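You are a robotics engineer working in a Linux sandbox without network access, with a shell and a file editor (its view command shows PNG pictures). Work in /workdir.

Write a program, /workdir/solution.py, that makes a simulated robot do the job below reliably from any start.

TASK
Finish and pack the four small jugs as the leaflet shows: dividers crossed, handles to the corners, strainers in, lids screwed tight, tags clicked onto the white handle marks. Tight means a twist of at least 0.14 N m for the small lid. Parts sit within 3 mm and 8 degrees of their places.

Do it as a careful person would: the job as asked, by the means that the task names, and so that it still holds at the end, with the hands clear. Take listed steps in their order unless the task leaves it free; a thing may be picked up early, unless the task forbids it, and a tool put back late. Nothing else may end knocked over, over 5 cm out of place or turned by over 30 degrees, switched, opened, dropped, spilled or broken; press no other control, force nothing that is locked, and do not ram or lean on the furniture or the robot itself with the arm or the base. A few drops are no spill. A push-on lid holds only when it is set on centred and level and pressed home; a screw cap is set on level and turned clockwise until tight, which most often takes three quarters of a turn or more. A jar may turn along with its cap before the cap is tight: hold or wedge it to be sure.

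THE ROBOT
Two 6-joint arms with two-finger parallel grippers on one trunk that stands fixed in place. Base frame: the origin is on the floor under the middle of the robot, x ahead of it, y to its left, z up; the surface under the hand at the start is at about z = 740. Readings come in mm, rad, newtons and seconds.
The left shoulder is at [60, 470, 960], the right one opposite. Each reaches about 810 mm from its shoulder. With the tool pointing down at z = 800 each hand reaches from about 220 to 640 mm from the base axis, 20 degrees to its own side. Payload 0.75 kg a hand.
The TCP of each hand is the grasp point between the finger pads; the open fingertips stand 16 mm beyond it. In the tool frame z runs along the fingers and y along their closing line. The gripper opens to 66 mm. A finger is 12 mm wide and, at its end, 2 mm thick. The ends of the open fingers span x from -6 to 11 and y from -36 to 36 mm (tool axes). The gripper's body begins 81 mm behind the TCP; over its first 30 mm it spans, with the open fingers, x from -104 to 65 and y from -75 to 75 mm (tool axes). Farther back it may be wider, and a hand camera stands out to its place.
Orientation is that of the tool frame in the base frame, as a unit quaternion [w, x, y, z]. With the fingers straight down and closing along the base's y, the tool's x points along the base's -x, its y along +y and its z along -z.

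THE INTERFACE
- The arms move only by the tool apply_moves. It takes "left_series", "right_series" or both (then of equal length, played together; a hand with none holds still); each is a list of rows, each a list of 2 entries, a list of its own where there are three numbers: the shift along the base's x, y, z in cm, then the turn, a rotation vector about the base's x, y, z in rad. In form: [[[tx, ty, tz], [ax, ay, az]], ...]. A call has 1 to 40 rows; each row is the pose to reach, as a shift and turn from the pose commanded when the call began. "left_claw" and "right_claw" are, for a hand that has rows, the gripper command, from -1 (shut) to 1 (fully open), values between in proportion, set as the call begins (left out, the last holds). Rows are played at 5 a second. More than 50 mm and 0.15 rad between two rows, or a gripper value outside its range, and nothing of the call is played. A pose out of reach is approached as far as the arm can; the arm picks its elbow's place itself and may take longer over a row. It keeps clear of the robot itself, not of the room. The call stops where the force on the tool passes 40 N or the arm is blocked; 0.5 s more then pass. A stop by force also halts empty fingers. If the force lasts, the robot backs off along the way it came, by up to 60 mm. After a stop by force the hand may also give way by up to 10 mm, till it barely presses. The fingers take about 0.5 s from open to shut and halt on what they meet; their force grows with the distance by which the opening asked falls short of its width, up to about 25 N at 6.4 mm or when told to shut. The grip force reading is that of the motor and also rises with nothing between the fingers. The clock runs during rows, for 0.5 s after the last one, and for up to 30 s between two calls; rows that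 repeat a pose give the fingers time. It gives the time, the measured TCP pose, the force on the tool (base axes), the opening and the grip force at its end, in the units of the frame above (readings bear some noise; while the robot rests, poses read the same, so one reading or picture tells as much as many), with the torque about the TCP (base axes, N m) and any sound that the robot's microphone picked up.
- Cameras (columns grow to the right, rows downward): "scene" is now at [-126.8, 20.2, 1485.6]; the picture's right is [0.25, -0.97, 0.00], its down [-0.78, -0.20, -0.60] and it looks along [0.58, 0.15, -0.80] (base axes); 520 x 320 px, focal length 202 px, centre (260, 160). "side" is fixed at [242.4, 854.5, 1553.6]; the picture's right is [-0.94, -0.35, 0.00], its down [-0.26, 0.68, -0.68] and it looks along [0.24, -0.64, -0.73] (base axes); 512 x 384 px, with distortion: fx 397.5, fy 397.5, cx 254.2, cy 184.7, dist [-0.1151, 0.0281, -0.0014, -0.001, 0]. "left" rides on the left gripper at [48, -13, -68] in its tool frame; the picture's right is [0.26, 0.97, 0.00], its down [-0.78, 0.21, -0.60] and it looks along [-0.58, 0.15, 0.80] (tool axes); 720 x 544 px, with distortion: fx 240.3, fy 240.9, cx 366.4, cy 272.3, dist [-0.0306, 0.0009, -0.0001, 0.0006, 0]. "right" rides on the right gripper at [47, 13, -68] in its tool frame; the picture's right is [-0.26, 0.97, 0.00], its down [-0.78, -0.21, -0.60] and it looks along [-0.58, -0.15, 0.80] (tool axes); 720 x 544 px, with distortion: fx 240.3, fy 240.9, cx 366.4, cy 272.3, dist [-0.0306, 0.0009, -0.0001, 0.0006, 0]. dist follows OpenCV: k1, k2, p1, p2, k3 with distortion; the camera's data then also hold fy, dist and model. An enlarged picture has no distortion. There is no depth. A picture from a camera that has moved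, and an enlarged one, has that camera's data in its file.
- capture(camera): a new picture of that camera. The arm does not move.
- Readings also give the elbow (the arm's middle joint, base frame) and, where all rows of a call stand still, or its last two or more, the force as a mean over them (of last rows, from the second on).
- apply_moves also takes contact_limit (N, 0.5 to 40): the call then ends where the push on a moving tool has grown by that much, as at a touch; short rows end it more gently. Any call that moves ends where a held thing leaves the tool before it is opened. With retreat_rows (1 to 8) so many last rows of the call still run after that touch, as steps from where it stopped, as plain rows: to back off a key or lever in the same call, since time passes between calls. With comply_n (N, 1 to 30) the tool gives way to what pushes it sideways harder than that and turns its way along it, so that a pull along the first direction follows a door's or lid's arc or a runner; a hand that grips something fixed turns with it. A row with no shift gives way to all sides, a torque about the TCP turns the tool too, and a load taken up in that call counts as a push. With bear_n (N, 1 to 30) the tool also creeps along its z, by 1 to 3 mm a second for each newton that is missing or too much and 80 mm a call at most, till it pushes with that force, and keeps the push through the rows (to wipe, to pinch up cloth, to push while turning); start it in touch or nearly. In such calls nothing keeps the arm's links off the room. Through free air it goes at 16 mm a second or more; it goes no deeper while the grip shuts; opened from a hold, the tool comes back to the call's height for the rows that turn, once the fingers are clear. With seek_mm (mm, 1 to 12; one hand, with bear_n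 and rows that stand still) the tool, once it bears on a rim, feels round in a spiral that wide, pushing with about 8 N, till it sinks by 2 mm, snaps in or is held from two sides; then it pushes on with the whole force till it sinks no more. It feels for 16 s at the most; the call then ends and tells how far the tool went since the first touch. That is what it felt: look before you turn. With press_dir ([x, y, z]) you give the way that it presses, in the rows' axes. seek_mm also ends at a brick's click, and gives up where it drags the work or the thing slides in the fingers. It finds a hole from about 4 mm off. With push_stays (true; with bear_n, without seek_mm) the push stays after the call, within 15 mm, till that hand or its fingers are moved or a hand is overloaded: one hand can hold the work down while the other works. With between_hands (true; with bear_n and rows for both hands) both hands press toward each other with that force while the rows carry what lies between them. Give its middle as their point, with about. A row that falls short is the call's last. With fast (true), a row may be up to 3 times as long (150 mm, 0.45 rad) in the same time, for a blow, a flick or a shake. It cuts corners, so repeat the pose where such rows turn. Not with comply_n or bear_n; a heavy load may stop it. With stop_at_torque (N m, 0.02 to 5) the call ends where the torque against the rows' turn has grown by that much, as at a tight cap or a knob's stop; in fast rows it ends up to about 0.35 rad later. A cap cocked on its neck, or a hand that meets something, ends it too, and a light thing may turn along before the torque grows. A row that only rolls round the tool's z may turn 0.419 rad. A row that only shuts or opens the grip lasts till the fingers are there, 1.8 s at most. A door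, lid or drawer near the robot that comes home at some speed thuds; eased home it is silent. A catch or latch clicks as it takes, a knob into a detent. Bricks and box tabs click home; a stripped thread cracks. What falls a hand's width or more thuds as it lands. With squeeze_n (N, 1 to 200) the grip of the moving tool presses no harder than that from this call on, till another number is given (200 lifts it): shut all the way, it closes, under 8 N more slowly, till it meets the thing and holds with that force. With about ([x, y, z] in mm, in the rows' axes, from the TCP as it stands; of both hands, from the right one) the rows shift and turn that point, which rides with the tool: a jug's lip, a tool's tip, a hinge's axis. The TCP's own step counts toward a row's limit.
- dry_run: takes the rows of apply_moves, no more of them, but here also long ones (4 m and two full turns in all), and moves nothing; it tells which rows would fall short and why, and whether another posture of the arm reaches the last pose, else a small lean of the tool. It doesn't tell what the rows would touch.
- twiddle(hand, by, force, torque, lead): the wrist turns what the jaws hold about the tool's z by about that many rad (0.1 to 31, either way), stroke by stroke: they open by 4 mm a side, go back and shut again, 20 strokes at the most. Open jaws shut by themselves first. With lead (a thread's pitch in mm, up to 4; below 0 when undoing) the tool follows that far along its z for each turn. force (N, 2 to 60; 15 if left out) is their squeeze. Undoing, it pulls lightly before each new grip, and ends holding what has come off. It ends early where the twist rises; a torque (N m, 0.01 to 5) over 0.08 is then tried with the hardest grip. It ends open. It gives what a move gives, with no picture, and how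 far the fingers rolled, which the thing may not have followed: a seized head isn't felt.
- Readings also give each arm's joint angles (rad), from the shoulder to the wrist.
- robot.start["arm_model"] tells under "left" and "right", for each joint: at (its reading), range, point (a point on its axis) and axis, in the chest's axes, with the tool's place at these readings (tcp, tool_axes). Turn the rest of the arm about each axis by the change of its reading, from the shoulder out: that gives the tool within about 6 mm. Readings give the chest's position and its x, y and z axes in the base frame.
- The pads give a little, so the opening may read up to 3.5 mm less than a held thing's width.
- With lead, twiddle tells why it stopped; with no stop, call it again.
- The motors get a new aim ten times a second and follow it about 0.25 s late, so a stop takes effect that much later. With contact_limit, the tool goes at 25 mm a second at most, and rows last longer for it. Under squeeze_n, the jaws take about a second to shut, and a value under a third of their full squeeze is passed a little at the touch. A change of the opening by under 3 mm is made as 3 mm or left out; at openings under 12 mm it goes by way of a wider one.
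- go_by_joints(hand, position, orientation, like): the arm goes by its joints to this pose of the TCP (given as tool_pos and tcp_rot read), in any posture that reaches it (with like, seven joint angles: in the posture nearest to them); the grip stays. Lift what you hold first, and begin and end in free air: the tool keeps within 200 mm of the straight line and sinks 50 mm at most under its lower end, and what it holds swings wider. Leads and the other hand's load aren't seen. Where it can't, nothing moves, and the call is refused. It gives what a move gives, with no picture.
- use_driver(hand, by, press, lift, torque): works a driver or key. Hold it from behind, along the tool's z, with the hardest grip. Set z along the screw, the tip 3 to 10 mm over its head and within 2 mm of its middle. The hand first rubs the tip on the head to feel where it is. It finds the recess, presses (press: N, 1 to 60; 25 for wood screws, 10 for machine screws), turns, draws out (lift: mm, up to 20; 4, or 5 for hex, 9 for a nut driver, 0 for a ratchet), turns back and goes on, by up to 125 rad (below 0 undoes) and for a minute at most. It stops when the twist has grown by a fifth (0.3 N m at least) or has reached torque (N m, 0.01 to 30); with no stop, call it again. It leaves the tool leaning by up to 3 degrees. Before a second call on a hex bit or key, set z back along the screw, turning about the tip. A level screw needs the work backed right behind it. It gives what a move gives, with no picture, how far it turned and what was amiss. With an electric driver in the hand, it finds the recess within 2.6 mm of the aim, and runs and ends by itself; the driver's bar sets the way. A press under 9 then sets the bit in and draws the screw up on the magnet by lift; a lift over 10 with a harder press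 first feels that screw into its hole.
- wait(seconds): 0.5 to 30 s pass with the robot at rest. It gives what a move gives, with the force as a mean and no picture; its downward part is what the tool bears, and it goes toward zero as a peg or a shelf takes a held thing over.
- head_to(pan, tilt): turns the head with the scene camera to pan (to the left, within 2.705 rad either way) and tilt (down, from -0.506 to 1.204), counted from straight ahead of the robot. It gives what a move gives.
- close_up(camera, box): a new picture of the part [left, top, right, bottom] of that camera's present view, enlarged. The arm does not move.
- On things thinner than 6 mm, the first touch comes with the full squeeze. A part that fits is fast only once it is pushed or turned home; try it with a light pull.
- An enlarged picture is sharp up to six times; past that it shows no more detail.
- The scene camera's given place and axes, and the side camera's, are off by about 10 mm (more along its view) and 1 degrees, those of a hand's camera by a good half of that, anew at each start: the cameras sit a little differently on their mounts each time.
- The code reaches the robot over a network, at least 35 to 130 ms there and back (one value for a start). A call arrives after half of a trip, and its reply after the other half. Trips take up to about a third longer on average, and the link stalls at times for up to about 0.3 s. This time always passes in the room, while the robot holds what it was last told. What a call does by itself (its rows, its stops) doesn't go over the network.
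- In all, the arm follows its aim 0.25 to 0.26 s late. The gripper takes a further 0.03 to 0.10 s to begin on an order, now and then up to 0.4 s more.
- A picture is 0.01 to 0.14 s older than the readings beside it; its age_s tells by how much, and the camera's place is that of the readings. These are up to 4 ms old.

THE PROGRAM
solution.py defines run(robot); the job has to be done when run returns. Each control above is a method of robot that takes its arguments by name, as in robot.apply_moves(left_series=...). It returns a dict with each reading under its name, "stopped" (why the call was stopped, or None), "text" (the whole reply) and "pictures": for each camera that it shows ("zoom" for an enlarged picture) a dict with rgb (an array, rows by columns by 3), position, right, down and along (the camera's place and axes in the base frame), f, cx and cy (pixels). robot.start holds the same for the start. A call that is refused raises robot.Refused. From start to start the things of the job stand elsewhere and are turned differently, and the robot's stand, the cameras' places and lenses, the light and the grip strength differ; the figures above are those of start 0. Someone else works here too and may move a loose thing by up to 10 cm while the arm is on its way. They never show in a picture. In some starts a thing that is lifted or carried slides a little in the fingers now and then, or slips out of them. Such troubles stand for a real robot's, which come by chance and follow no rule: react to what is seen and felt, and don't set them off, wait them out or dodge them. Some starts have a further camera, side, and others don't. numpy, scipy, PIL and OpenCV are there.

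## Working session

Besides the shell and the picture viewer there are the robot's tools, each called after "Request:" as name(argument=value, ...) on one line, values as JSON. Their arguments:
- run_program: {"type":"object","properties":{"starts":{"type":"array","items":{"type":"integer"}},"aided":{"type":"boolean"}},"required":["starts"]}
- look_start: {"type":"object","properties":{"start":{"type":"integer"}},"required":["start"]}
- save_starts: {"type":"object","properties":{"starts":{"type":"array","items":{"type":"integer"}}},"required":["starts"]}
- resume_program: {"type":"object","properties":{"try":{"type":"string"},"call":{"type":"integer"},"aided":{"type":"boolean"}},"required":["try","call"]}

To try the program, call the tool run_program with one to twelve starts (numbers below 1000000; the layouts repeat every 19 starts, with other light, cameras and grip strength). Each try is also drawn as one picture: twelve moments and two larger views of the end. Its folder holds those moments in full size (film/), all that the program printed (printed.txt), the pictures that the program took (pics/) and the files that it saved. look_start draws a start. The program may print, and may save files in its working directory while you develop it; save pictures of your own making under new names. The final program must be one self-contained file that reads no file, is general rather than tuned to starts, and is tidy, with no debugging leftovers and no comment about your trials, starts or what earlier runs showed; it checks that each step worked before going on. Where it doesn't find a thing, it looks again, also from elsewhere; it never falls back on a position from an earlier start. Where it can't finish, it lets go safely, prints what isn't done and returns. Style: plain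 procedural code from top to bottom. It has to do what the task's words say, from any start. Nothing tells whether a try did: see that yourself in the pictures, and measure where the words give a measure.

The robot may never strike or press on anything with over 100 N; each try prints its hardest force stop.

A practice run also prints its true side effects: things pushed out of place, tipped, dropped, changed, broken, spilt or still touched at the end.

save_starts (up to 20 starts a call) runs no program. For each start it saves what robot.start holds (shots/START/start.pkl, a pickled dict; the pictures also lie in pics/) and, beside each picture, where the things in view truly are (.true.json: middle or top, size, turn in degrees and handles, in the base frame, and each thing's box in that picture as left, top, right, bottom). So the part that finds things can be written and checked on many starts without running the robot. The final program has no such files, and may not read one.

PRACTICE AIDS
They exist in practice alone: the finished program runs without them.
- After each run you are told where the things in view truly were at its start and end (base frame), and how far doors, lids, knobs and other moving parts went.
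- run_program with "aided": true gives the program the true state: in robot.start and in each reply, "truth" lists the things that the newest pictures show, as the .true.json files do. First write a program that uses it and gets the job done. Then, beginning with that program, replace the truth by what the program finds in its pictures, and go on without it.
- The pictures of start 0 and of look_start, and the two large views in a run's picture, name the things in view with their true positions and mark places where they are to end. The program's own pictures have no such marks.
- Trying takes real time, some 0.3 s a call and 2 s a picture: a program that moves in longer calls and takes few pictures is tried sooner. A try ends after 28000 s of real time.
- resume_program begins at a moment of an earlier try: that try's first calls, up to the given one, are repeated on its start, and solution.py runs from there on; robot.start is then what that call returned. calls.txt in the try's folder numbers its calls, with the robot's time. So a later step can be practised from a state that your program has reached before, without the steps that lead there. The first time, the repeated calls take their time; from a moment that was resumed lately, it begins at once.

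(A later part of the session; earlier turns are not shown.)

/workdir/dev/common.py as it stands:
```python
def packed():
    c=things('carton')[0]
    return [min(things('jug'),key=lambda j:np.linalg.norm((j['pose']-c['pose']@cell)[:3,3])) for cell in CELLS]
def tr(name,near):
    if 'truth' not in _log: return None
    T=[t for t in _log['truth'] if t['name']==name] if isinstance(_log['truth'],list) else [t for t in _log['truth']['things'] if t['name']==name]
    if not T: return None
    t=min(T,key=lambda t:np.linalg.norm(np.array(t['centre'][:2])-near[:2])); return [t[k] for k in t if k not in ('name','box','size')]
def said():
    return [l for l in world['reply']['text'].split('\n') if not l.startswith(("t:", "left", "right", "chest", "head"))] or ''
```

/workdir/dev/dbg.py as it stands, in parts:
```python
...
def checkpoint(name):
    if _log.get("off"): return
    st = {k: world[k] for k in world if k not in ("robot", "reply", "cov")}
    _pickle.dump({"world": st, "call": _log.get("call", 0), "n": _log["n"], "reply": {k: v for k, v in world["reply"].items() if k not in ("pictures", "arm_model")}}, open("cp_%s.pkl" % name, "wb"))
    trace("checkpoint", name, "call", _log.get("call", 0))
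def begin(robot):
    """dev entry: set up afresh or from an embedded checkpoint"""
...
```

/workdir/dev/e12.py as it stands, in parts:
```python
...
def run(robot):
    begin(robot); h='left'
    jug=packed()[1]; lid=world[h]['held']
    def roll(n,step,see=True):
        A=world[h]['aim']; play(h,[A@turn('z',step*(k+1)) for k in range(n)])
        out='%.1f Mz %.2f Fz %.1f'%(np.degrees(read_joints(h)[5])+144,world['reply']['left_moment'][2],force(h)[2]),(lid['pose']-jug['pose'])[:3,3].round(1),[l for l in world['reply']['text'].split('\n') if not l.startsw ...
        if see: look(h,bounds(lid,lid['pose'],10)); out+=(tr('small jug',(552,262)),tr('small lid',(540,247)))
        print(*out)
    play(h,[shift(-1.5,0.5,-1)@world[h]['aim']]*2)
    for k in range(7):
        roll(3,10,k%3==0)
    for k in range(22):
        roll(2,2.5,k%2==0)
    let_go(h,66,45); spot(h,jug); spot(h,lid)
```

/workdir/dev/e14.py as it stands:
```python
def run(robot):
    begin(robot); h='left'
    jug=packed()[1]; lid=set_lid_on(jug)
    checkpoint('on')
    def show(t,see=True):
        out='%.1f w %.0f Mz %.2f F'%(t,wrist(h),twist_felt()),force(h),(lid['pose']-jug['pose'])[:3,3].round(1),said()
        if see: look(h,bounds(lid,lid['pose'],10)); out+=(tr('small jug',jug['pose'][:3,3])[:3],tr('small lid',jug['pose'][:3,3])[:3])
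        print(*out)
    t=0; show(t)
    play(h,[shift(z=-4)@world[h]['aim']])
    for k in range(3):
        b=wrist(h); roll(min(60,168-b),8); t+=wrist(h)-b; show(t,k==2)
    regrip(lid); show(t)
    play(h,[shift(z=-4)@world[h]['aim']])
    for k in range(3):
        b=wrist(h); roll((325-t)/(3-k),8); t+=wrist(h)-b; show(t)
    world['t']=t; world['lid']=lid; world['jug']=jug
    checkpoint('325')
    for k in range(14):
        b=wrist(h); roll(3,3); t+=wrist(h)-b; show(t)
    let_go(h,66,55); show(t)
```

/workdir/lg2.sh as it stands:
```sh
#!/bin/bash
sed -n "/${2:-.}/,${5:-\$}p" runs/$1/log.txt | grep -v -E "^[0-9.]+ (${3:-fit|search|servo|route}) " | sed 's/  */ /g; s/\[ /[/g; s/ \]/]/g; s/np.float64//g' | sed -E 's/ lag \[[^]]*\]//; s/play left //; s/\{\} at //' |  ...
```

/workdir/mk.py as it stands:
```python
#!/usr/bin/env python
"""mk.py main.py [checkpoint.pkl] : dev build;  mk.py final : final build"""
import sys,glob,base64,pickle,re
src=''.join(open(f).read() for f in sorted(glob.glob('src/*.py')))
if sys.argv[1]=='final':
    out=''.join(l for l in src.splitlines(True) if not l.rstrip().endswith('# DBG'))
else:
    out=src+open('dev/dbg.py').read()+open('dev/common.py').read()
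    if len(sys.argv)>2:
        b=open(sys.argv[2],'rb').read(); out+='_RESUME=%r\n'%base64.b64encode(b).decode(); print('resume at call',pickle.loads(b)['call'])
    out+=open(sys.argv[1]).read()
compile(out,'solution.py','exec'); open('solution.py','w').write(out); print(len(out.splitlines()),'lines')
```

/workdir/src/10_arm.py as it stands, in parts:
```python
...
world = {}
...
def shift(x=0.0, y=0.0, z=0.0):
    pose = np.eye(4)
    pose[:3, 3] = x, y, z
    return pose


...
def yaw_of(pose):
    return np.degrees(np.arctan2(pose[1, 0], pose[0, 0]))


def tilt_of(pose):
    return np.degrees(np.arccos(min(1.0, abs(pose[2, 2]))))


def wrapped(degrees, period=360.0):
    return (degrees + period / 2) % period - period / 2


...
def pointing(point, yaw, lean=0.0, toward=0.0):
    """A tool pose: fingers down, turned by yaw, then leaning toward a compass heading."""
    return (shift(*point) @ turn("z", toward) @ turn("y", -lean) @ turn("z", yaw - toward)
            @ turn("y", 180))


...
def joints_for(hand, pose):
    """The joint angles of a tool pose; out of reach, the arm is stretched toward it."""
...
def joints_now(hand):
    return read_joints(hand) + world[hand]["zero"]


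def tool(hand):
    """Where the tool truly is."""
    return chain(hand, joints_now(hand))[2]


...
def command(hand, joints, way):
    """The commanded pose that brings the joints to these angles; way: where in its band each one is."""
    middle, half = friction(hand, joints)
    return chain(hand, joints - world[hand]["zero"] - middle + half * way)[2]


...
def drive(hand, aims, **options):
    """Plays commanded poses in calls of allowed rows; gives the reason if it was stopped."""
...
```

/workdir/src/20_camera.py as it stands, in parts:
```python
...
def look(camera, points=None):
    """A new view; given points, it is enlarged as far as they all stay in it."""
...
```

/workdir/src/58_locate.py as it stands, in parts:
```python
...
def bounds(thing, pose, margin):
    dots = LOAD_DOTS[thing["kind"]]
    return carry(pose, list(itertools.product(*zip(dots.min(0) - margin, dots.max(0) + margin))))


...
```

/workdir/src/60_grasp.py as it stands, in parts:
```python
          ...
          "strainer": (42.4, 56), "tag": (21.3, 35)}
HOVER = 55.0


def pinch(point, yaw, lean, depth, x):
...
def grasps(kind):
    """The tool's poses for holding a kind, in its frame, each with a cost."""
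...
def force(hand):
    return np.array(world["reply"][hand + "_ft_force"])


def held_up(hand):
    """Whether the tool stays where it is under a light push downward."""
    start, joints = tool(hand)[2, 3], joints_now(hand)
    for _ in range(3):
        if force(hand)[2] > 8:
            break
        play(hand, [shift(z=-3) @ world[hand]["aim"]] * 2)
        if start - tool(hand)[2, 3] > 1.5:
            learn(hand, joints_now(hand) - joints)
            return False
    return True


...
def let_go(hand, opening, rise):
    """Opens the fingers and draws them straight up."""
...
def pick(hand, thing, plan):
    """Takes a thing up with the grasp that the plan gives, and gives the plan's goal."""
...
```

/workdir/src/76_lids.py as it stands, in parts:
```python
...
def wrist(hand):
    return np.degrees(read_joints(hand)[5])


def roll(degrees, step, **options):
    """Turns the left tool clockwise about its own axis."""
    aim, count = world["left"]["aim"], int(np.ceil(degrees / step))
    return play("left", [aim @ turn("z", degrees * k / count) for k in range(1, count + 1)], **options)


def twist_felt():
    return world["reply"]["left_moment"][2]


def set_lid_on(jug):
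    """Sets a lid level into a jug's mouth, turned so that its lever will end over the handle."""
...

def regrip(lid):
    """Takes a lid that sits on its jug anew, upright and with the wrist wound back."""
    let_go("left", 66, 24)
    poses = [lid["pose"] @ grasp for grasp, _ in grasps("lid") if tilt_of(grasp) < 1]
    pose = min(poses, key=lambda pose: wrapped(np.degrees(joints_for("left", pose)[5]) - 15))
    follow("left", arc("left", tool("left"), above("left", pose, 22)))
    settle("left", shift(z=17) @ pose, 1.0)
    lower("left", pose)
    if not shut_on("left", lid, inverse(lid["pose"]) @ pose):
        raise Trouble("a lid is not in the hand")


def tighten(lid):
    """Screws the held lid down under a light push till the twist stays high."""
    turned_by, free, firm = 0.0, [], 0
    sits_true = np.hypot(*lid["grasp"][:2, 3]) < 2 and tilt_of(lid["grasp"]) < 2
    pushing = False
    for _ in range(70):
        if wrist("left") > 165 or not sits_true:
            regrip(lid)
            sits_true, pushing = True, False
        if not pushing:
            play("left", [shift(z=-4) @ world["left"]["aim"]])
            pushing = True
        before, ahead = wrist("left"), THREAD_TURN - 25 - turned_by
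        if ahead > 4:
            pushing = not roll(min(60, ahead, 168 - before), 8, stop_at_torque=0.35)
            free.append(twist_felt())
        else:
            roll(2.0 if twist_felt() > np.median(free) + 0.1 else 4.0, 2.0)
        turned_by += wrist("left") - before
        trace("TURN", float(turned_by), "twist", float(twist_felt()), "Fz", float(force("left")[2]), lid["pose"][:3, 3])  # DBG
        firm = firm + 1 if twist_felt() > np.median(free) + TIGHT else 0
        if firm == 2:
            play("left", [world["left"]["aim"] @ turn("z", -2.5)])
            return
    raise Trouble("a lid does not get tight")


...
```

```bash
cd /workdir && python - <<'E'
import re
p='src/76_lids.py'; s=open(p).read()
a=s.index('def regrip'); b=s.index('def tighten')
s=s[:a]+'''def regrip(lid):
    """Takes a lid that sits on its jug anew, upright and with the wrist wound back."""
    def plan():
        upright = [grasp for grasp, _ in grasps("lid") if tilt_of(grasp) < 1]
        return 0, min(upright, key=lambda grasp: wrapped(np.degrees(joints_for("left", lid["pose"] @ grasp)[5]) - 15)), None

    let_go("left", 66, 50)
    pick("left", lid, plan)


'''+s[b:]
open(p,'w').write(s)
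p='dev/e14.py'; s=open(p).read()
s=s.replace("jug=packed()[1]; lid=set_lid_on(jug)\n    checkpoint('on')","jug=packed()[1]; lid=world[h]['held']")
open(p,'w').write(s)
E
python mk.py dev/e14.py runs/029_start0/cp_on.pkl
```

```text
resume at call 485
1827 lines
```

Request:
resume_program(try="029_start0", call=485, aided=true)

```text
start 0: the program ran to its end; ended at 719 s after 57 calls; force stops 0; side effects: none; picture: runs/030_start0/film.png
truly, at the start (base frame, mm): display carton middle [489.0, 194.0, 790.0], turned -90.0 degrees; card divider middle [535.0, -90.0, 785.0], turned -90.0 degrees; card divider middle [618.0, -72.0, 785.0], turned -99.0 degrees; small jug middle [383.0, 412.0, 826.0], turned -2.0 degrees; tea strainer middle [404.0, 26.0, 767.0], turned -86.0 degrees; small jug middle [353.0, 533.0, 826.0], turned -5.0 degrees; tea strainer middle [407.0, -57.0, 767.0], turned -103.0 degrees; small jug middle [566.0, 418.0, 826.0], turned 19.0 degrees; tea strainer middle [412.0, -131.0, 767.0], turned -92.0 degrees; small jug middle [632.0, 583.0, 826.0], turned -9.0 degrees; tea strainer middle [515.0, -258.0, 767.0], turned -88.0 degrees; small lid middle [311.0, 36.0, 756.0], turned 38.0 degrees; clip tag middle [460.0, -14.0, 780.0], turned -90.0 degrees; small lid middle [311.0, -52.0, 756.0], turned 32.0 degrees; clip tag middle [460.0, -68.0, 780.0], turned -90.0 degrees; small lid middle [312.0, -141.0, 756.0], turned 43.0 degrees
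truly, at the end (base frame, mm): display carton middle [489.0, 191.0, 790.0], turned -92.0 degrees; card divider middle [488.0, 190.0, 789.0], turned -90.0 degrees; card divider middle [488.0, 191.0, 789.0], turned -2.0 degrees; small jug middle [553.0, 117.0, 830.0], turned 134.0 degrees; tea strainer middle [540.0, 133.0, 876.0], turned -159.0 degrees; small jug middle [419.0, 127.0, 830.0], turned 43.0 degrees; tea strainer middle [532.0, 242.0, 876.0], turned 163.0 degrees; small jug middle [552.0, 251.0, 830.0], turned -157.0 degrees; tea strainer middle [434.0, 141.0, 876.0], turned -19.0 degrees; small jug middle [422.0, 262.0, 830.0], turned -47.0 degrees; tea strainer middle [437.0, 247.0, 876.0], turned -47.0 degrees; small lid middle [293.0, 95.0, 756.0], turned 40.0 degrees; clip tag middle [460.0, -14.0, 780.0], turned -90.0 degrees; small lid middle [538.0, 248.0, 920.0], turned -141.0 degrees; clip tag middle [460.0, -68.0, 780.0], turned -90.0 degrees; small lid middle [312.0, -141.0, 756.0], turned 43.0 degrees
], 45.0, 0]
179.9 w -118 Mz 0.00 F [ 5.5 -2.6 -0.7] [ -1.4   1.8 160.8]  [[551.0, 261.0, 830.0], -138.0, 0] [[531.0, 243.0, 922.0], 45.0, 0]
228.2 w -70 Mz 0.05 F [ 7.6 -3.1  2.4] [-3.100e+00 -1.000e-01  1.605e+02]  [[551.0, 258.0, 830.0], -142.0, 1] [[527.0, 247.0, 922.0], -3.0, 1]
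276.9 w -21 Mz 0.02 F [ 3.2 -1.6  0.7] [ -3.5   0.  160.4]  [[551.0, 258.0, 831.0], -144.0, 1] [[529.0, 253.0, 922.0], -51.0, 1]
325.2 w 27 Mz 0.03 F [-4.   1.6 -1.7] [ -5.2  -0.9 165. ]  [[550.0, 255.0, 836.0], -147.0, 2] [[534.0, 254.0, 926.0], -99.0, 2]
328.6 w 31 Mz 0.01 F [-0.4  0.  -1.5] [ -4.9  -1.  164.9]  [[550.0, 255.0, 836.0], -146.0, 2] [[534.0, 254.0, 926.0], -103.0, 2]
331.5 w 34 Mz 0.05 F [-10.    3.5  -3.7] [ -5.   -1.1 165.7]  [[550.0, 255.0, 836.0], -147.0, 2] [[535.0, 254.0, 927.0], -106.0, 2]
334.4 w 36 Mz 0.03 F [-2.9  0.2 -1.9] [ -5.   -1.2 165.6]  [[550.0, 255.0, 836.0], -146.0, 2] [[535.0, 253.0, 927.0], -109.0, 2]
337.2 w 39 Mz 0.07 F [-8.6  3.5 -3.5] [ -4.7  -1.6 165.7]  [[550.0, 255.0, 836.0], -146.0, 2] [[535.0, 253.0, 927.0], -111.0, 2]
340.1 w 42 Mz 0.08 F [-11.6   4.3  -5.3] [ -4.6  -1.7 165.7]  [[550.0, 255.0, 836.0], -146.0, 2] [[536.0, 253.0, 927.0], -114.0, 2]
343.3 w 45 Mz 0.07 F [-12.2   4.   -4.5] [ -4.6  -1.7 165.7]  [[550.0, 255.0, 836.0], -146.0, 2] [[536.0, 253.0, 927.0], -118.0, 2]
346.2 w 48 Mz 0.12 F [-12.3   5.2  -4.5] [ -4.8  -1.6 165.7]  [[550.0, 255.0, 836.0], -146.0, 2] [[537.0, 253.0, 927.0], -120.0, 2]
349.1 w 51 Mz 0.14 F [-12.2   5.   -3.7] [ -4.9  -1.3 165.7]  [[549.0, 255.0, 836.0], -147.0, 2] [[537.0, 253.0, 926.0], -123.0, 2]
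351.6 w 54 Mz 0.07 F [-4.1  1.4 -2.9] [ -5.3  -0.5 165.5]  [[549.0, 256.0, 836.0], -148.0, 2] [[537.0, 253.0, 927.0], -126.0, 2]
354.6 w 57 Mz 0.11 F [-11.4   4.2  -2.7] [ -4.7  -1.1 165.5]  [[550.0, 255.0, 836.0], -147.0, 2] [[537.0, 252.0, 927.0], -129.0, 2]
357.4 w 59 Mz 0.17 F [-4.   0.4  0. ] [ -5.2  -0.6 165.1]  [[549.0, 256.0, 836.0], -149.0, 1] [[538.0, 253.0, 926.0], -132.0, 1]
360.7 w 63 Mz 0.15 F [-5.1  1.4 -3. ] [ -3.9  -0.9 164.2]  [[551.0, 255.0, 835.0], -151.0, 1] [[539.0, 252.0, 925.0], -135.0, 1]
363.7 w 66 Mz 0.14 F [-12.5   5.9  -5. ] [ -5.4  -0.3 164.8]  [[550.0, 255.0, 836.0], -154.0, 1] [[538.0, 252.0, 926.0], -138.0, 1]
366.8 w 69 Mz 0.09 F [-8.7  2.9 -3.9] [ -4.   -0.7 164.7]  [[552.0, 253.0, 836.0], -158.0, 1] [[539.0, 252.0, 926.0], -141.0, 1]
366.8 w 70 Mz 0.00 F [-11.1   5.4  -3.8] [ -4.   -0.7 164.7]  [[552.0, 251.0, 830.0], -157.0, 0] [[538.0, 248.0, 920.0], -141.0, 0]
```

```bash
cd /workdir && python - <<'E'
p='src/60_grasp.py'; s=open(p).read()
s=s.replace('''def held_up(hand):''','''def bear(hand, newtons, slack=True):
    """Presses straight down with about so many newtons; with slack, the arm first gives up every other pull."""
    arm = world[hand]
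    if slack:
        arm["way"] = np.zeros(6)
        drive(hand, [shift(z=-newtons / STIFFNESS) @ command(hand, joints_now(hand), arm["way"])])
    for _ in range(3):
        lack = newtons - force(hand)[2]
        if abs(lack) < 2.5:
            break
        drive(hand, [shift(z=-0.7 * np.clip(lack, -8, 8) / STIFFNESS) @ arm["aim"]])


def held_up(hand):''')
s=s.replace('''HOVER = 55.0
''','''HOVER = 55.0
STIFFNESS = 1.1                 # N for each mm that a command lies below what the tool bears on
''')
open(p,'w').write(s)
E
cat > dev/e14.py <<'E'
def run(robot):
    begin(robot); h='left'
    jug=packed()[1]; lid=world[h]['held']
    def show(t,see=True):
        out='%.1f w %.0f Mz %.2f F'%(t,wrist(h),twist_felt()),force(h),(lid['pose']-jug['pose'])[:3,3].round(1),said()
        if see: look(h,bounds(lid,lid['pose'],10)); out+=(tr('small jug',jug['pose'][:3,3])[:3],tr('small lid',jug['pose'][:3,3])[1:3])
        print(*out)
    t=0
    for k in range(3):
        bear(h,7,k==0); b=wrist(h); roll(min(60,168-b),8); t+=wrist(h)-b; show(t,k==2)
    bear(h,0); regrip(lid); show(t)
    for k in range(3):
        bear(h,7,k==0); b=wrist(h); roll((325-t)/(3-k),8); t+=wrist(h)-b; show(t)
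    world['t']=t; world['lid']=lid; world['jug']=jug
    checkpoint('325')
    bear(h,13)
    for k in range(13):
        b=wrist(h); roll(4,2); t+=wrist(h)-b; show(t)
        if twist_felt()>0.45: break
    bear(h,0); show(t,False)
    let_go(h,66,55); show(t)
E
python mk.py dev/e14.py runs/029_start0/cp_on.pkl
```

```text
resume at call 485
1842 lines
```

Request:
resume_program(try="029_start0", call=485, aided=true)

```text
start 0: the program ran to its end; ended at 726 s after 62 calls; force stops 0; side effects: none; picture: runs/031_start0/film.png
truly, at the start (base frame, mm): display carton middle [489.0, 194.0, 790.0], turned -90.0 degrees; card divider middle [535.0, -90.0, 785.0], turned -90.0 degrees; card divider middle [618.0, -72.0, 785.0], turned -99.0 degrees; small jug middle [383.0, 412.0, 826.0], turned -2.0 degrees; tea strainer middle [404.0, 26.0, 767.0], turned -86.0 degrees; small jug middle [353.0, 533.0, 826.0], turned -5.0 degrees; tea strainer middle [407.0, -57.0, 767.0], turned -103.0 degrees; small jug middle [566.0, 418.0, 826.0], turned 19.0 degrees; tea strainer middle [412.0, -131.0, 767.0], turned -92.0 degrees; small jug middle [632.0, 583.0, 826.0], turned -9.0 degrees; tea strainer middle [515.0, -258.0, 767.0], turned -88.0 degrees; small lid middle [311.0, 36.0, 756.0], turned 38.0 degrees; clip tag middle [460.0, -14.0, 780.0], turned -90.0 degrees; small lid middle [311.0, -52.0, 756.0], turned 32.0 degrees; clip tag middle [460.0, -68.0, 780.0], turned -90.0 degrees; small lid middle [312.0, -141.0, 756.0], turned 43.0 degrees
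truly, at the end (base frame, mm): display carton middle [485.0, 193.0, 790.0], turned -90.0 degrees; card divider middle [484.0, 192.0, 789.0], turned -89.0 degrees; card divider middle [485.0, 193.0, 789.0], turned 0.0 degrees; small jug middle [551.0, 121.0, 830.0], turned 135.0 degrees; tea strainer middle [537.0, 136.0, 876.0], turned -158.0 degrees; small jug middle [416.0, 127.0, 830.0], turned 45.0 degrees; small jug middle [547.0, 248.0, 830.0], turned -149.0 degrees; tea strainer middle [431.0, 141.0, 876.0], turned -18.0 degrees; small jug middle [417.0, 262.0, 830.0], turned -45.0 degrees; tea strainer middle [432.0, 248.0, 876.0], turned -46.0 degrees; small lid middle [293.0, 95.0, 756.0], turned 40.0 degrees; clip tag middle [460.0, -14.0, 780.0], turned -90.0 degrees; small lid middle [536.0, 242.0, 920.0], turned -149.0 degrees; clip tag middle [460.0, -68.0, 780.0], turned -90.0 degrees; small lid middle [312.0, -141.0, 756.0], turned 43.0 degrees; clip tag middle [460.0, -122.0, 780.0], turned -90.0 degrees
59.9 w -7 Mz 0.00 F [-3.1  2.2  1.4] [  0.4   3.4 163.6] 
120.3 w 53 Mz 0.02 F [-3.6  1.9  1.3] [  1.9   3.  163.2] 
179.5 w 113 Mz 0.05 F [-9.6  3.7  1.2] [ -3.2  -1.5 161.2]  [[551.0, 259.0, 830.0], -140.0, 0] [45.0, 0]
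179.5 w -117 Mz 0.01 F [-3.2  2.   1.2] [ -5.7  -0.4 162.3]  [[547.0, 260.0, 830.0], -140.0, 0] [45.0, 0]
227.8 w -69 Mz -0.02 F [ 8.1 -3.1  8.1] [ -6.1  -2.3 161.7]  [[549.0, 257.0, 830.0], -144.0, 0] [-3.0, 0]
276.9 w -20 Mz 0.02 F [-2.7  0.6  0. ] [ -5.   -0.3 161.2]  [[550.0, 258.0, 830.0], -144.0, 1] [-51.0, 1]
325.0 w 28 Mz 0.07 F [-9.2  4.  -0.3] [ -6.2  -0.4 160.5]  [[549.0, 257.0, 830.0], -148.0, 0] [-100.0, 0]
328.8 w 33 Mz 0.04 F [-5.8  1.6  3. ] [ -2.9  -3.  160.9]  [[550.0, 256.0, 830.0], -145.0, 1] [-103.0, 1]
332.9 w 37 Mz 0.05 F [-2.3  0.3  4.3] [ -3.3  -3.2 160.7]  [[550.0, 256.0, 830.0], -145.0, 1] [-107.0, 1]
336.8 w 41 Mz 0.03 F [-1.4  0.9  3.2] [ -3.7  -2.9 160.4]  [[550.0, 256.0, 830.0], -146.0, 1] [-111.0, 1]
340.9 w 45 Mz 0.04 F [-6.3  3.   3.1] [ -4.1  -2.9 160.2]  [[550.0, 256.0, 830.0], -146.0, 0] [-115.0, 0]
344.8 w 49 Mz 0.08 F [-9.7  4.2  1.7] [ -4.5  -2.9 160.1]  [[550.0, 256.0, 830.0], -146.0, 0] [-119.0, 0]
348.5 w 53 Mz 0.10 F [-1.9  0.8  3.6] [ -4.7  -2.8 160.3]  [[550.0, 256.0, 830.0], -146.0, 0] [-123.0, 0]
352.1 w 56 Mz 0.14 F [-7.3  2.4  2. ] [ -5.   -2.7 160.2]  [[550.0, 256.0, 830.0], -147.0, 0] [-126.0, 0]
355.9 w 60 Mz 0.19 F [-7.8  2.6  0.9] [ -5.6  -2.6 159.9]  [[550.0, 256.0, 830.0], -147.0, 0] [-130.0, 0]
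359.7 w 64 Mz 0.21 F [-1.3  0.4  6.1] [ -5.9  -2.7 160. ]  [[549.0, 256.0, 830.0], -147.0, 0] [-134.0, 0]
363.5 w 68 Mz 0.26 F [-8.2  2.4  2.6] [ -6.4  -2.6 160.2]  [[549.0, 255.0, 830.0], -148.0, 0] [-138.0, 0]
366.9 w 71 Mz 0.28 F [-2.7  0.7  5.6] [ -6.6  -2.9 160.2]  [[549.0, 255.0, 830.0], -148.0, 0] [-141.0, 0]
371.3 w 76 Mz 0.26 F [-3.2  0.9  6.2] [ -6.7  -3.3 160.1]  [[549.0, 255.0, 830.0], -148.0, 0] [-146.0, 0]
374.6 w 79 Mz 0.36 F [-10.6   3.2   3.1] [ -7.5  -2.9 159.9]  [[548.0, 254.0, 830.0], -149.0, 0] [-149.0, 0]
374.6 w 80 Mz -0.02 F [-4.8  2.  -0.9] [ -7.1  -4.9 163.8] 
374.6 w 79 Mz 0.01 F [-12.1   5.1  -4.5] [ -7.1  -4.9 163.8]  [[547.0, 248.0, 830.0], -149.0, 0] [-149.0, 0]
```

```bash
cd /workdir && grep -E "play|servo|match" runs/031_start0/log.txt | sed 's/  */ /g; s/\[ /[/g; s/ \]/]/g; s/play left //; s/{} at //' | cut -c1-200 | head -75
```

```text
669.2 1 [535.95 244.86 940.09] lag [-1.67 -0.39 -1.67 0.41 0.24 0.07] F [7.4, -3.6, 7.6] M [0.19, 0.34, -0.02] gap 57.70 25.40 
671.3 8 [536.9 249.82 940.57] lag [-0.97 4.41 -0.87 0.18 0.57 0.97] F [-3.1, 2.2, 1.4] M [0.39, 0.27, 0.0] gap 58.00 25.10 
672.1 1 [538.69 249.17 940.62] lag [0.83 3.81 2.7 -0.01 0.01 0.77] F [6.1, -2.6, 7.9] M [0.51, 0.2, 0.0] gap 58.00 24.90 
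674.2 8 [539.55 250.8 940.06] lag [1.73 5.41 2.2 -0.2 0.81 0.57] F [-3.6, 1.9, 1.3] M [0.4, -0.27, 0.02] gap 58.00 24.70 
675.0 1 [539.65 248.1 939.58] lag [2.03 2.81 5.33 -0.67 0.58 0.34] F [-1.3, 0.8, 6.0] M [0.23, -0.28, 0.02] gap 58.00 25.10 
677.1 8 [536.43 245.77 938.08] lag [-1.27 0.41 3.73 0.21 1.66 0.41] F [-9.6, 3.7, 1.2] M [0.05, -0.15, 0.05] gap 58.00 24.60 
678.0 1 [535.25 247.97 940.99] lag [-2.52 1.62 -4.55 0.66 2.07 -0.2] F [-10.7, 4.4, -5.0] M [-0.02, -0.18, 0.05] gap 58.00 25.00 
678.7 1 [535.72 247.83 940.72] lag [-2.02 1.42 -1.67 0.67 2.07 -0.09] F [-3.2, 1.1, -2.3] M [0.13, 0.13, -0.05] gap 58.00 25.00 
680.5 4 {'left_claw': np.float64(1.0)} at [536.68 247.55 940.37] lag [-0.82 1.12 -2.07 0.54 1.77 -0.07] F [1.9, -0.9, 1.8] M [0.1, 0.12, 0.0] gap 66.00 0.20 
682.6 8 [537.92 248.13 989.15] lag [-0.31 0.25 -1.95 0.56 1.92 0.08] F [-12.4, 5.4, -4.5] M [-0.09, -0.17, -0.01] gap 66.00 0.00 
688.1 24 {'left_claw': 1.0} at [547.39 249.86 986.] lag [1.69 0.59 -13.66 0.26 1.36 -0.09] F [0.0, 0.1, -2.7] M [-0.13, -0.13, 0.01] gap 66.00 0.10 
691.4 14 {'left_claw': 1.0} at [532.45 247.63 993.27] lag [2.7 1.48 -11.63 1.85 1.48 0.06] F [9.8, -2.9, 1.7] M [0.05, 0.19, -0.04] gap 66.00 0.10 
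691.4 match lid [531.53 244.4 909.51] 43.38 0.03 by [-0.91 -1.13 -1.17 -0.02 -0.01 -1.31] found 0.91 0.88
692.9 3 [531.5 244.33 970.28] lag [1.91 1.51 -12.87 1.87 1.31 0.38] F [14.1, -5.9, 1.0] M [0.14, 0.12, 0.0] gap 66.00 0.00 
692.9 match lid [531.43 244.45 909.01] 43.07 0.01 by [-0.1 0.05 -0.5 -0. -0. -0.31] found 0.89 0.89
694.3 3 [531.43 244.08 962.29] lag [1.81 0.74 -11.63 1.79 1.26 0.35] F [11.8, -5.5, 0.9] M [0.11, 0.11, -0.02] gap 66.00 0.10 
694.3 servo miss [0. 0.36 -1.28 0.17 0.41 -0.1] asked [0.05 0. 1.77 -0.11 -1.74 0.69] got [0.01 -0.06 1.64 -0.09 -1.69 0.54] way [0.89 -0.93 1. -1. -1. 1.]
695.3 2 [530.61 244.22 959.46] lag [0.84 0.41 -11.46 1.86 1.34 0.54] F [13.6, -5.6, 1.1] M [0.16, 0.12, -0.05] gap 66.00 0.00 
695.3 servo miss [0.82 0.12 -0.16 0.06 0.15 -0.11] asked [0.03 0. 0.57 -0. -0.54 0.1] got [-0.02 -0.04 0.61 -0.01 -0.42 -0.06] way [1. -0.89 1. -0.93 -1. 1.]
696.4 3 [530.67 244. 951.53] lag [0.45 -0.2 -9.35 1.96 1.42 0.21] F [10.6, -6.2, 1.3] M [0.16, 0.14, 0.04] gap 66.00 0.00 
696.4 servo miss [0.76 0.44 -2.08 0.23 0.43 0.2] asked [0.07 0. 1.9 -0. -2.17 0.21] got [-0. -0.02 1.56 -0.03 -1.73 0.33] way [1. -0.86 1. -0.58 -1. 1.]
697.8 4 [530.04 244.28 942.86] lag [-0.98 -0.76 1.23 1.2 -0.02 -0.12] F [2.3, -0.8, 3.2] M [0.08, 0.15, 0.01] gap 66.00 0.00 
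697.8 servo miss [1.39 0.16 -0.45 0.23 0.42 0.3] asked [0.07 0.73 0.47 0.02 -0.72 -0.13] got [0. 0.01 1.65 -0.01 -1.65 0.1] way [1. 1. 1. 0.67 -1. -1.]
699.4 4 {'left_claw': np.float64(-1.0)} at [530.28 244.59 942.78] lag [-0.78 -0.56 1.23 1.2 -0.01 0.05] F [-3.2, 2.0, 1.2] M [-0.02, -0.03, 0.01] gap 57.50 24.70 
700.2 1 [530.54 244.07 942.75] lag [-1.56 0.3 -2.49 1.58 0.84 -0.05] F [8.8, -3.7, 8.4] M [0.16, 0.85, -0.08] gap 57.50 25.10 
702.1 7 [530.54 243.24 942.23] lag [-1.36 -0.6 -2.89 0.74 0.46 0.4] F [8.1, -3.1, 8.1] M [0.65, 0.73, -0.02] gap 57.50 24.80 
704.1 7 [531.52 245.59 941.64] lag [-0.46 1.8 -3.39 -0.01 0.38 0.56] F [-2.7, 0.6, 0.0] M [0.18, -0.26, 0.02] gap 57.50 25.10 
705.0 1 [531.41 245.47 941.56] lag [-0.36 1.7 1.07 -0.01 0.48 0.22] F [3.3, -1.2, 5.0] M [0.41, 0.3, 0.0] gap 57.50 24.50 
706.9 7 [530.61 245.64 940.95] lag [-1.16 1.7 0.47 -0.34 1.06 0.45] F [-9.2, 4.0, -0.3] M [0.13, -0.38, 0.07] gap 57.50 25.60 
707.7 1 [533.47 243.8 941.23] lag [1.28 -1.15 3.22 -0.15 0.43 -0.15] F [6.8, -3.1, 11.4] M [0.46, -0.02, 0.0] gap 57.50 24.40 
708.7 2 [533.58 244.35 941.28] lag [1.28 -0.65 3.32 -0.59 0.54 0.4] F [-5.8, 1.6, 3.0] M [0.01, -0.42, 0.04] gap 57.50 24.90 
709.7 2 [533.26 244.19 941.11] lag [0.98 -0.75 3.22 -0.62 0.68 0.34] F [-2.3, 0.3, 4.3] M [0.11, -0.18, 0.05] gap 57.50 24.70 
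710.8 2 [532.89 244.41 940.83] lag [0.48 -0.45 2.92 -0.66 0.83 0.41] F [-1.4, 0.9, 3.2] M [0.01, -0.14, 0.03] gap 57.50 25.20 
711.9 2 [532.66 244.42 940.6] lag [0.38 -0.55 2.72 -0.53 1. 0.23] F [-6.3, 3.0, 3.1] M [0.02, -0.15, 0.04] gap 57.50 24.50 
712.9 2 [532.28 244.4 940.47] lag [-0.02 -0.55 2.62 -0.56 1.15 0.34] F [-9.7, 4.2, 1.7] M [-0.04, -0.33, 0.08] gap 57.50 24.70 
713.9 2 [532.12 244.51 940.72] lag [-0.02 -0.55 2.92 -0.49 1.25 0.63] F [-1.9, 0.8, 3.6] M [-0.11, -0.04, 0.1] gap 57.50 24.70 
714.9 2 [531.89 244.59 940.63] lag [-0.32 -0.35 2.82 -0.52 1.42 0.95] F [-7.3, 2.4, 2.0] M [-0.19, -0.06, 0.14] gap 57.50 24.90 
716.0 2 [531.4 244.68 940.37] lag [-0.92 -0.35 2.62 -0.38 1.6 1.19] F [-7.8, 2.6, 0.9] M [-0.14, -0.01, 0.19] gap 57.50 24.80 
717.0 2 [531.15 244.57 940.41] lag [-1.22 -0.45 2.62 -0.4 1.76 1.36] F [-1.3, 0.4, 6.1] M [0.02, 0.35, 0.21] gap 57.50 25.10 
718.0 2 [530.71 244.63 940.63] lag [-1.42 -0.45 2.82 -0.42 1.93 1.62] F [-8.2, 2.4, 2.6] M [-0.05, 0.2, 0.26] gap 57.50 25.10 
719.0 2 [530.62 244.33 940.6] lag [-1.52 -0.65 2.82 -0.44 2.12 2.2] F [-2.7, 0.7, 5.6] M [-0.04, 0.58, 0.28] gap 57.50 24.60 
720.0 2 [530.59 243.98 940.51] lag [-1.52 -0.95 2.72 -0.45 2.25 1.64] F [-3.2, 0.9, 6.2] M [0.21, 0.65, 0.26] gap 57.50 24.80 
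721.1 2 [529.96 244.27 940.32] lag [-2.22 -0.75 2.42 -0.3 2.44 2.37] F [-10.6, 3.2, 3.1] M [-0.1, 0.34, 0.36] gap 57.50 25.20 
721.9 1 [529.69 243.94 943.87] lag [-2.05 0.28 -5.22 0.4 2.07 -0.59] F [-9.9, 4.0, -4.6] M [0.0, -0.23, 0.02] gap 57.50 24.60 
722.6 1 [530.87 243.09 944.11] lag [-0.95 -0.52 -2.2 0.07 1.96 -0.33] F [-4.8, 2.0, -0.9] M [0.09, 0.16, -0.02] gap 57.50 25.00 
724.2 4 {'left_claw': np.float64(1.0)} at [531.35 242.95 943.99] lag [-0.45 -0.62 -2.3 -0.02 1.9 -0.17] F [1.5, -0.2, 1.8] M [0.1, 0.16, -0.04] gap 66.00 0.10 
726.3 8 [532.81 243.16 1006.54] lag [-0.32 0.97 -0.61 -0.03 1.87 -0.22] F [-12.1, 5.1, -4.5] M [-0.02, -0.14, 0.01] gap 66.00 0.10 
```

```bash
cd /workdir && python - <<'E'
p='src/60_grasp.py'; s=open(p).read()
a=s.index('def bear('); b=s.index('def held_up')
s=s[:a]+'''def bear(hand, pose, newtons):
    """Aims the tool at a pose, and makes it press straight down there with about so many newtons."""
    world[hand]["way"] = np.zeros(6)
    return drive(hand, [shift(z=-newtons / STIFFNESS) @ command(hand, joints_for(hand, pose), np.zeros(6))] * 2)


'''+s[b:]
open(p,'w').write(s)
E
cat > dev/e14.py <<'E'
def run(robot):
    begin(robot); h='left'
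    jug=packed()[1]; lid=world[h]['held']
    def show(t,see=True):
        out='%.1f w %.0f Mz %.2f F'%(t,wrist(h),twist_felt()),force(h),(lid['pose']-jug['pose'])[:3,3].round(1),said()
        if see: look(h,bounds(lid,lid['pose'],10)); out+=(tr('small jug',jug['pose'][:3,3])[:3],tr('small lid',jug['pose'][:3,3])[1:3])
        print(*out)
    def axis():
        T=tool(h); return pointing((*jug['pose'][:2,3],T[2,3]),yaw_of(T)+180)
    t=0
    bear(h,axis(),10)
    for k in range(3):
        b=wrist(h); roll(min(60,168-b),8); t+=wrist(h)-b; show(t)
    bear(h,tool(h),0); regrip(lid); show(t)
    bear(h,axis(),10)
    for k in range(3):
        b=wrist(h); roll((325-t)/(3-k),8); t+=wrist(h)-b; show(t)
    world['t']=t; world['lid']=lid; world['jug']=jug
    checkpoint('325')
    bear(h,axis(),16)
    for k in range(13):
        b=wrist(h); roll(4,2); t+=wrist(h)-b; show(t,k%2==0)
        if twist_felt()>0.4: break
    bear(h,tool(h),0); show(t)
    let_go(h,66,55); show(t)
E
python mk.py dev/e14.py runs/029_start0/cp_on.pkl
```

```text
resume at call 485
1839 lines
```

Request:
resume_program(try="029_start0", call=485, aided=true)

```text
start 0: the program ran to its end; ended at 723 s after 52 calls; force stops 0; side effects: none; picture: runs/032_start0/film.png
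truly, at the start (base frame, mm): display carton middle [489.0, 194.0, 790.0], turned -90.0 degrees; card divider middle [535.0, -90.0, 785.0], turned -90.0 degrees; card divider middle [618.0, -72.0, 785.0], turned -99.0 degrees; small jug middle [383.0, 412.0, 826.0], turned -2.0 degrees; tea strainer middle [404.0, 26.0, 767.0], turned -86.0 degrees; small jug middle [353.0, 533.0, 826.0], turned -5.0 degrees; tea strainer middle [407.0, -57.0, 767.0], turned -103.0 degrees; small jug middle [566.0, 418.0, 826.0], turned 19.0 degrees; tea strainer middle [412.0, -131.0, 767.0], turned -92.0 degrees; small jug middle [632.0, 583.0, 826.0], turned -9.0 degrees; tea strainer middle [515.0, -258.0, 767.0], turned -88.0 degrees; small lid middle [311.0, 36.0, 756.0], turned 38.0 degrees; clip tag middle [460.0, -14.0, 780.0], turned -90.0 degrees; small lid middle [311.0, -52.0, 756.0], turned 32.0 degrees; clip tag middle [460.0, -68.0, 780.0], turned -90.0 degrees; small lid middle [312.0, -141.0, 756.0], turned 43.0 degrees
truly, at the end (base frame, mm): display carton middle [485.0, 193.0, 790.0], turned -90.0 degrees; card divider middle [485.0, 192.0, 789.0], turned -90.0 degrees; card divider middle [486.0, 193.0, 789.0], turned -1.0 degrees; small jug middle [551.0, 121.0, 830.0], turned 135.0 degrees; tea strainer middle [537.0, 136.0, 876.0], turned -158.0 degrees; small jug middle [417.0, 127.0, 830.0], turned 45.0 degrees; small jug middle [547.0, 253.0, 830.0], turned -142.0 degrees; tea strainer middle [431.0, 141.0, 876.0], turned -18.0 degrees; small jug middle [417.0, 262.0, 830.0], turned -45.0 degrees; tea strainer middle [432.0, 248.0, 876.0], turned -46.0 degrees; small lid middle [293.0, 95.0, 756.0], turned 40.0 degrees; clip tag middle [460.0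, -14.0, 780.0], turned -90.0 degrees; small lid middle [537.0, 245.0, 920.0], turned -141.0 degrees; clip tag middle [460.0, -68.0, 780.0], turned -90.0 degrees; small lid middle [312.0, -141.0, 756.0], turned 43.0 degrees; clip tag middle [460.0, -122.0, 780.0], turned -90.0 degrees
59.7 w -8 Mz 0.01 F [-1.3  0.6  1.4] [  1.9   0.4 162.5]  [[555.0, 261.0, 830.0], -138.0, 0] [165.0, 0]
120.3 w 52 Mz 0.04 F [-9.8  3.7 -1.1] [1.30e+00 1.00e-01 1.62e+02]  [[554.0, 261.0, 830.0], -139.0, 1] [105.0, 1]
179.9 w 112 Mz 0.05 F [-2.2  0.7 -0.3] [ -0.5   2.  161.9]  [[552.0, 262.0, 830.0], -141.0, 1] [46.0, 1]
179.9 w -117 Mz -0.02 F [ 2.6 -0.4  3.4] [ -8.4   3.4 163.6]  [[546.0, 264.0, 830.0], -143.0, 0] [44.0, 0]
228.2 w -68 Mz 0.03 F [ 4.  -1.9  8.1] [ -1.8  -1.9 162.5]  [[553.0, 259.0, 830.0], -141.0, 0] [-4.0, 0]
277.0 w -19 Mz -0.01 F [-1.3  0.7  3.4] [ -1.3   0.3 162.4]  [[554.0, 260.0, 830.0], -139.0, 0] [-53.0, 1]
325.4 w 29 Mz 0.02 F [-7.4  2.7 -1.2] [ -1.4   1.8 162.3]  [[553.0, 260.0, 830.0], -141.0, 1] [-101.0, 1]
329.0 w 33 Mz 0.01 F [-3.1  0.8  6.6] [  0.2  -0.9 161.6]  [[554.0, 258.0, 830.0], -139.0, 0] [-104.0, 0]
333.1 w 37 Mz 0.04 F [-7.6  1.6  3.6] [  0.   -0.9 161.6] 
336.7 w 40 Mz 0.09 F [-10.6   3.5   2.8] [-1.000e-01 -8.000e-01  1.614e+02]  [[554.0, 258.0, 830.0], -140.0, 0] [-112.0, 0]
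340.9 w 45 Mz 0.12 F [-10.6   4.    4.2] [-1.000e-01 -8.000e-01  1.613e+02] 
344.4 w 48 Mz 0.14 F [-9.8  4.3  4.3] [ -0.   -0.7 161.2]  [[554.0, 258.0, 830.0], -140.0, 0] [-120.0, 0]
348.2 w 52 Mz 0.15 F [-6.5  2.6  2.2] [ -0.2  -0.6 161.2] 
351.9 w 56 Mz 0.27 F [-9.8  3.7  3.4] [-1.000e-01 -5.000e-01  1.611e+02]  [[554.0, 258.0, 830.0], -140.0, 0] [-127.0, 0]
355.7 w 59 Mz 0.25 F [-9.9  3.8  3. ] [ -0.3  -0.4 161. ] 
359.3 w 63 Mz 0.23 F [-4.1  0.7  5.3] [-1.00e-01 -5.00e-01  1.61e+02]  [[554.0, 258.0, 830.0], -140.0, 0] [-135.0, 0]
363.3 w 67 Mz 0.27 F [-4.9  1.7  6.4] [-1.00e-01 -3.00e-01  1.61e+02] 
365.6 w 69 Mz 0.65 F [-7.1  2.4  6. ] [ -0.4  -0.2 161.2]  [[553.0, 258.0, 830.0], -141.0, 0] [-141.0, 0]
365.6 w 70 Mz -0.02 F [-5.3  2.7 -3.7] [ -3.4  -1.  162.8]  [[549.0, 255.0, 831.0], -142.0, 2] [-141.0, 2]
365.6 w 70 Mz 0.05 F [-12.3   4.9  -3.3] [ -3.4  -1.  162.8]  [[547.0, 253.0, 830.0], -142.0, 0] [-141.0, 0]
```

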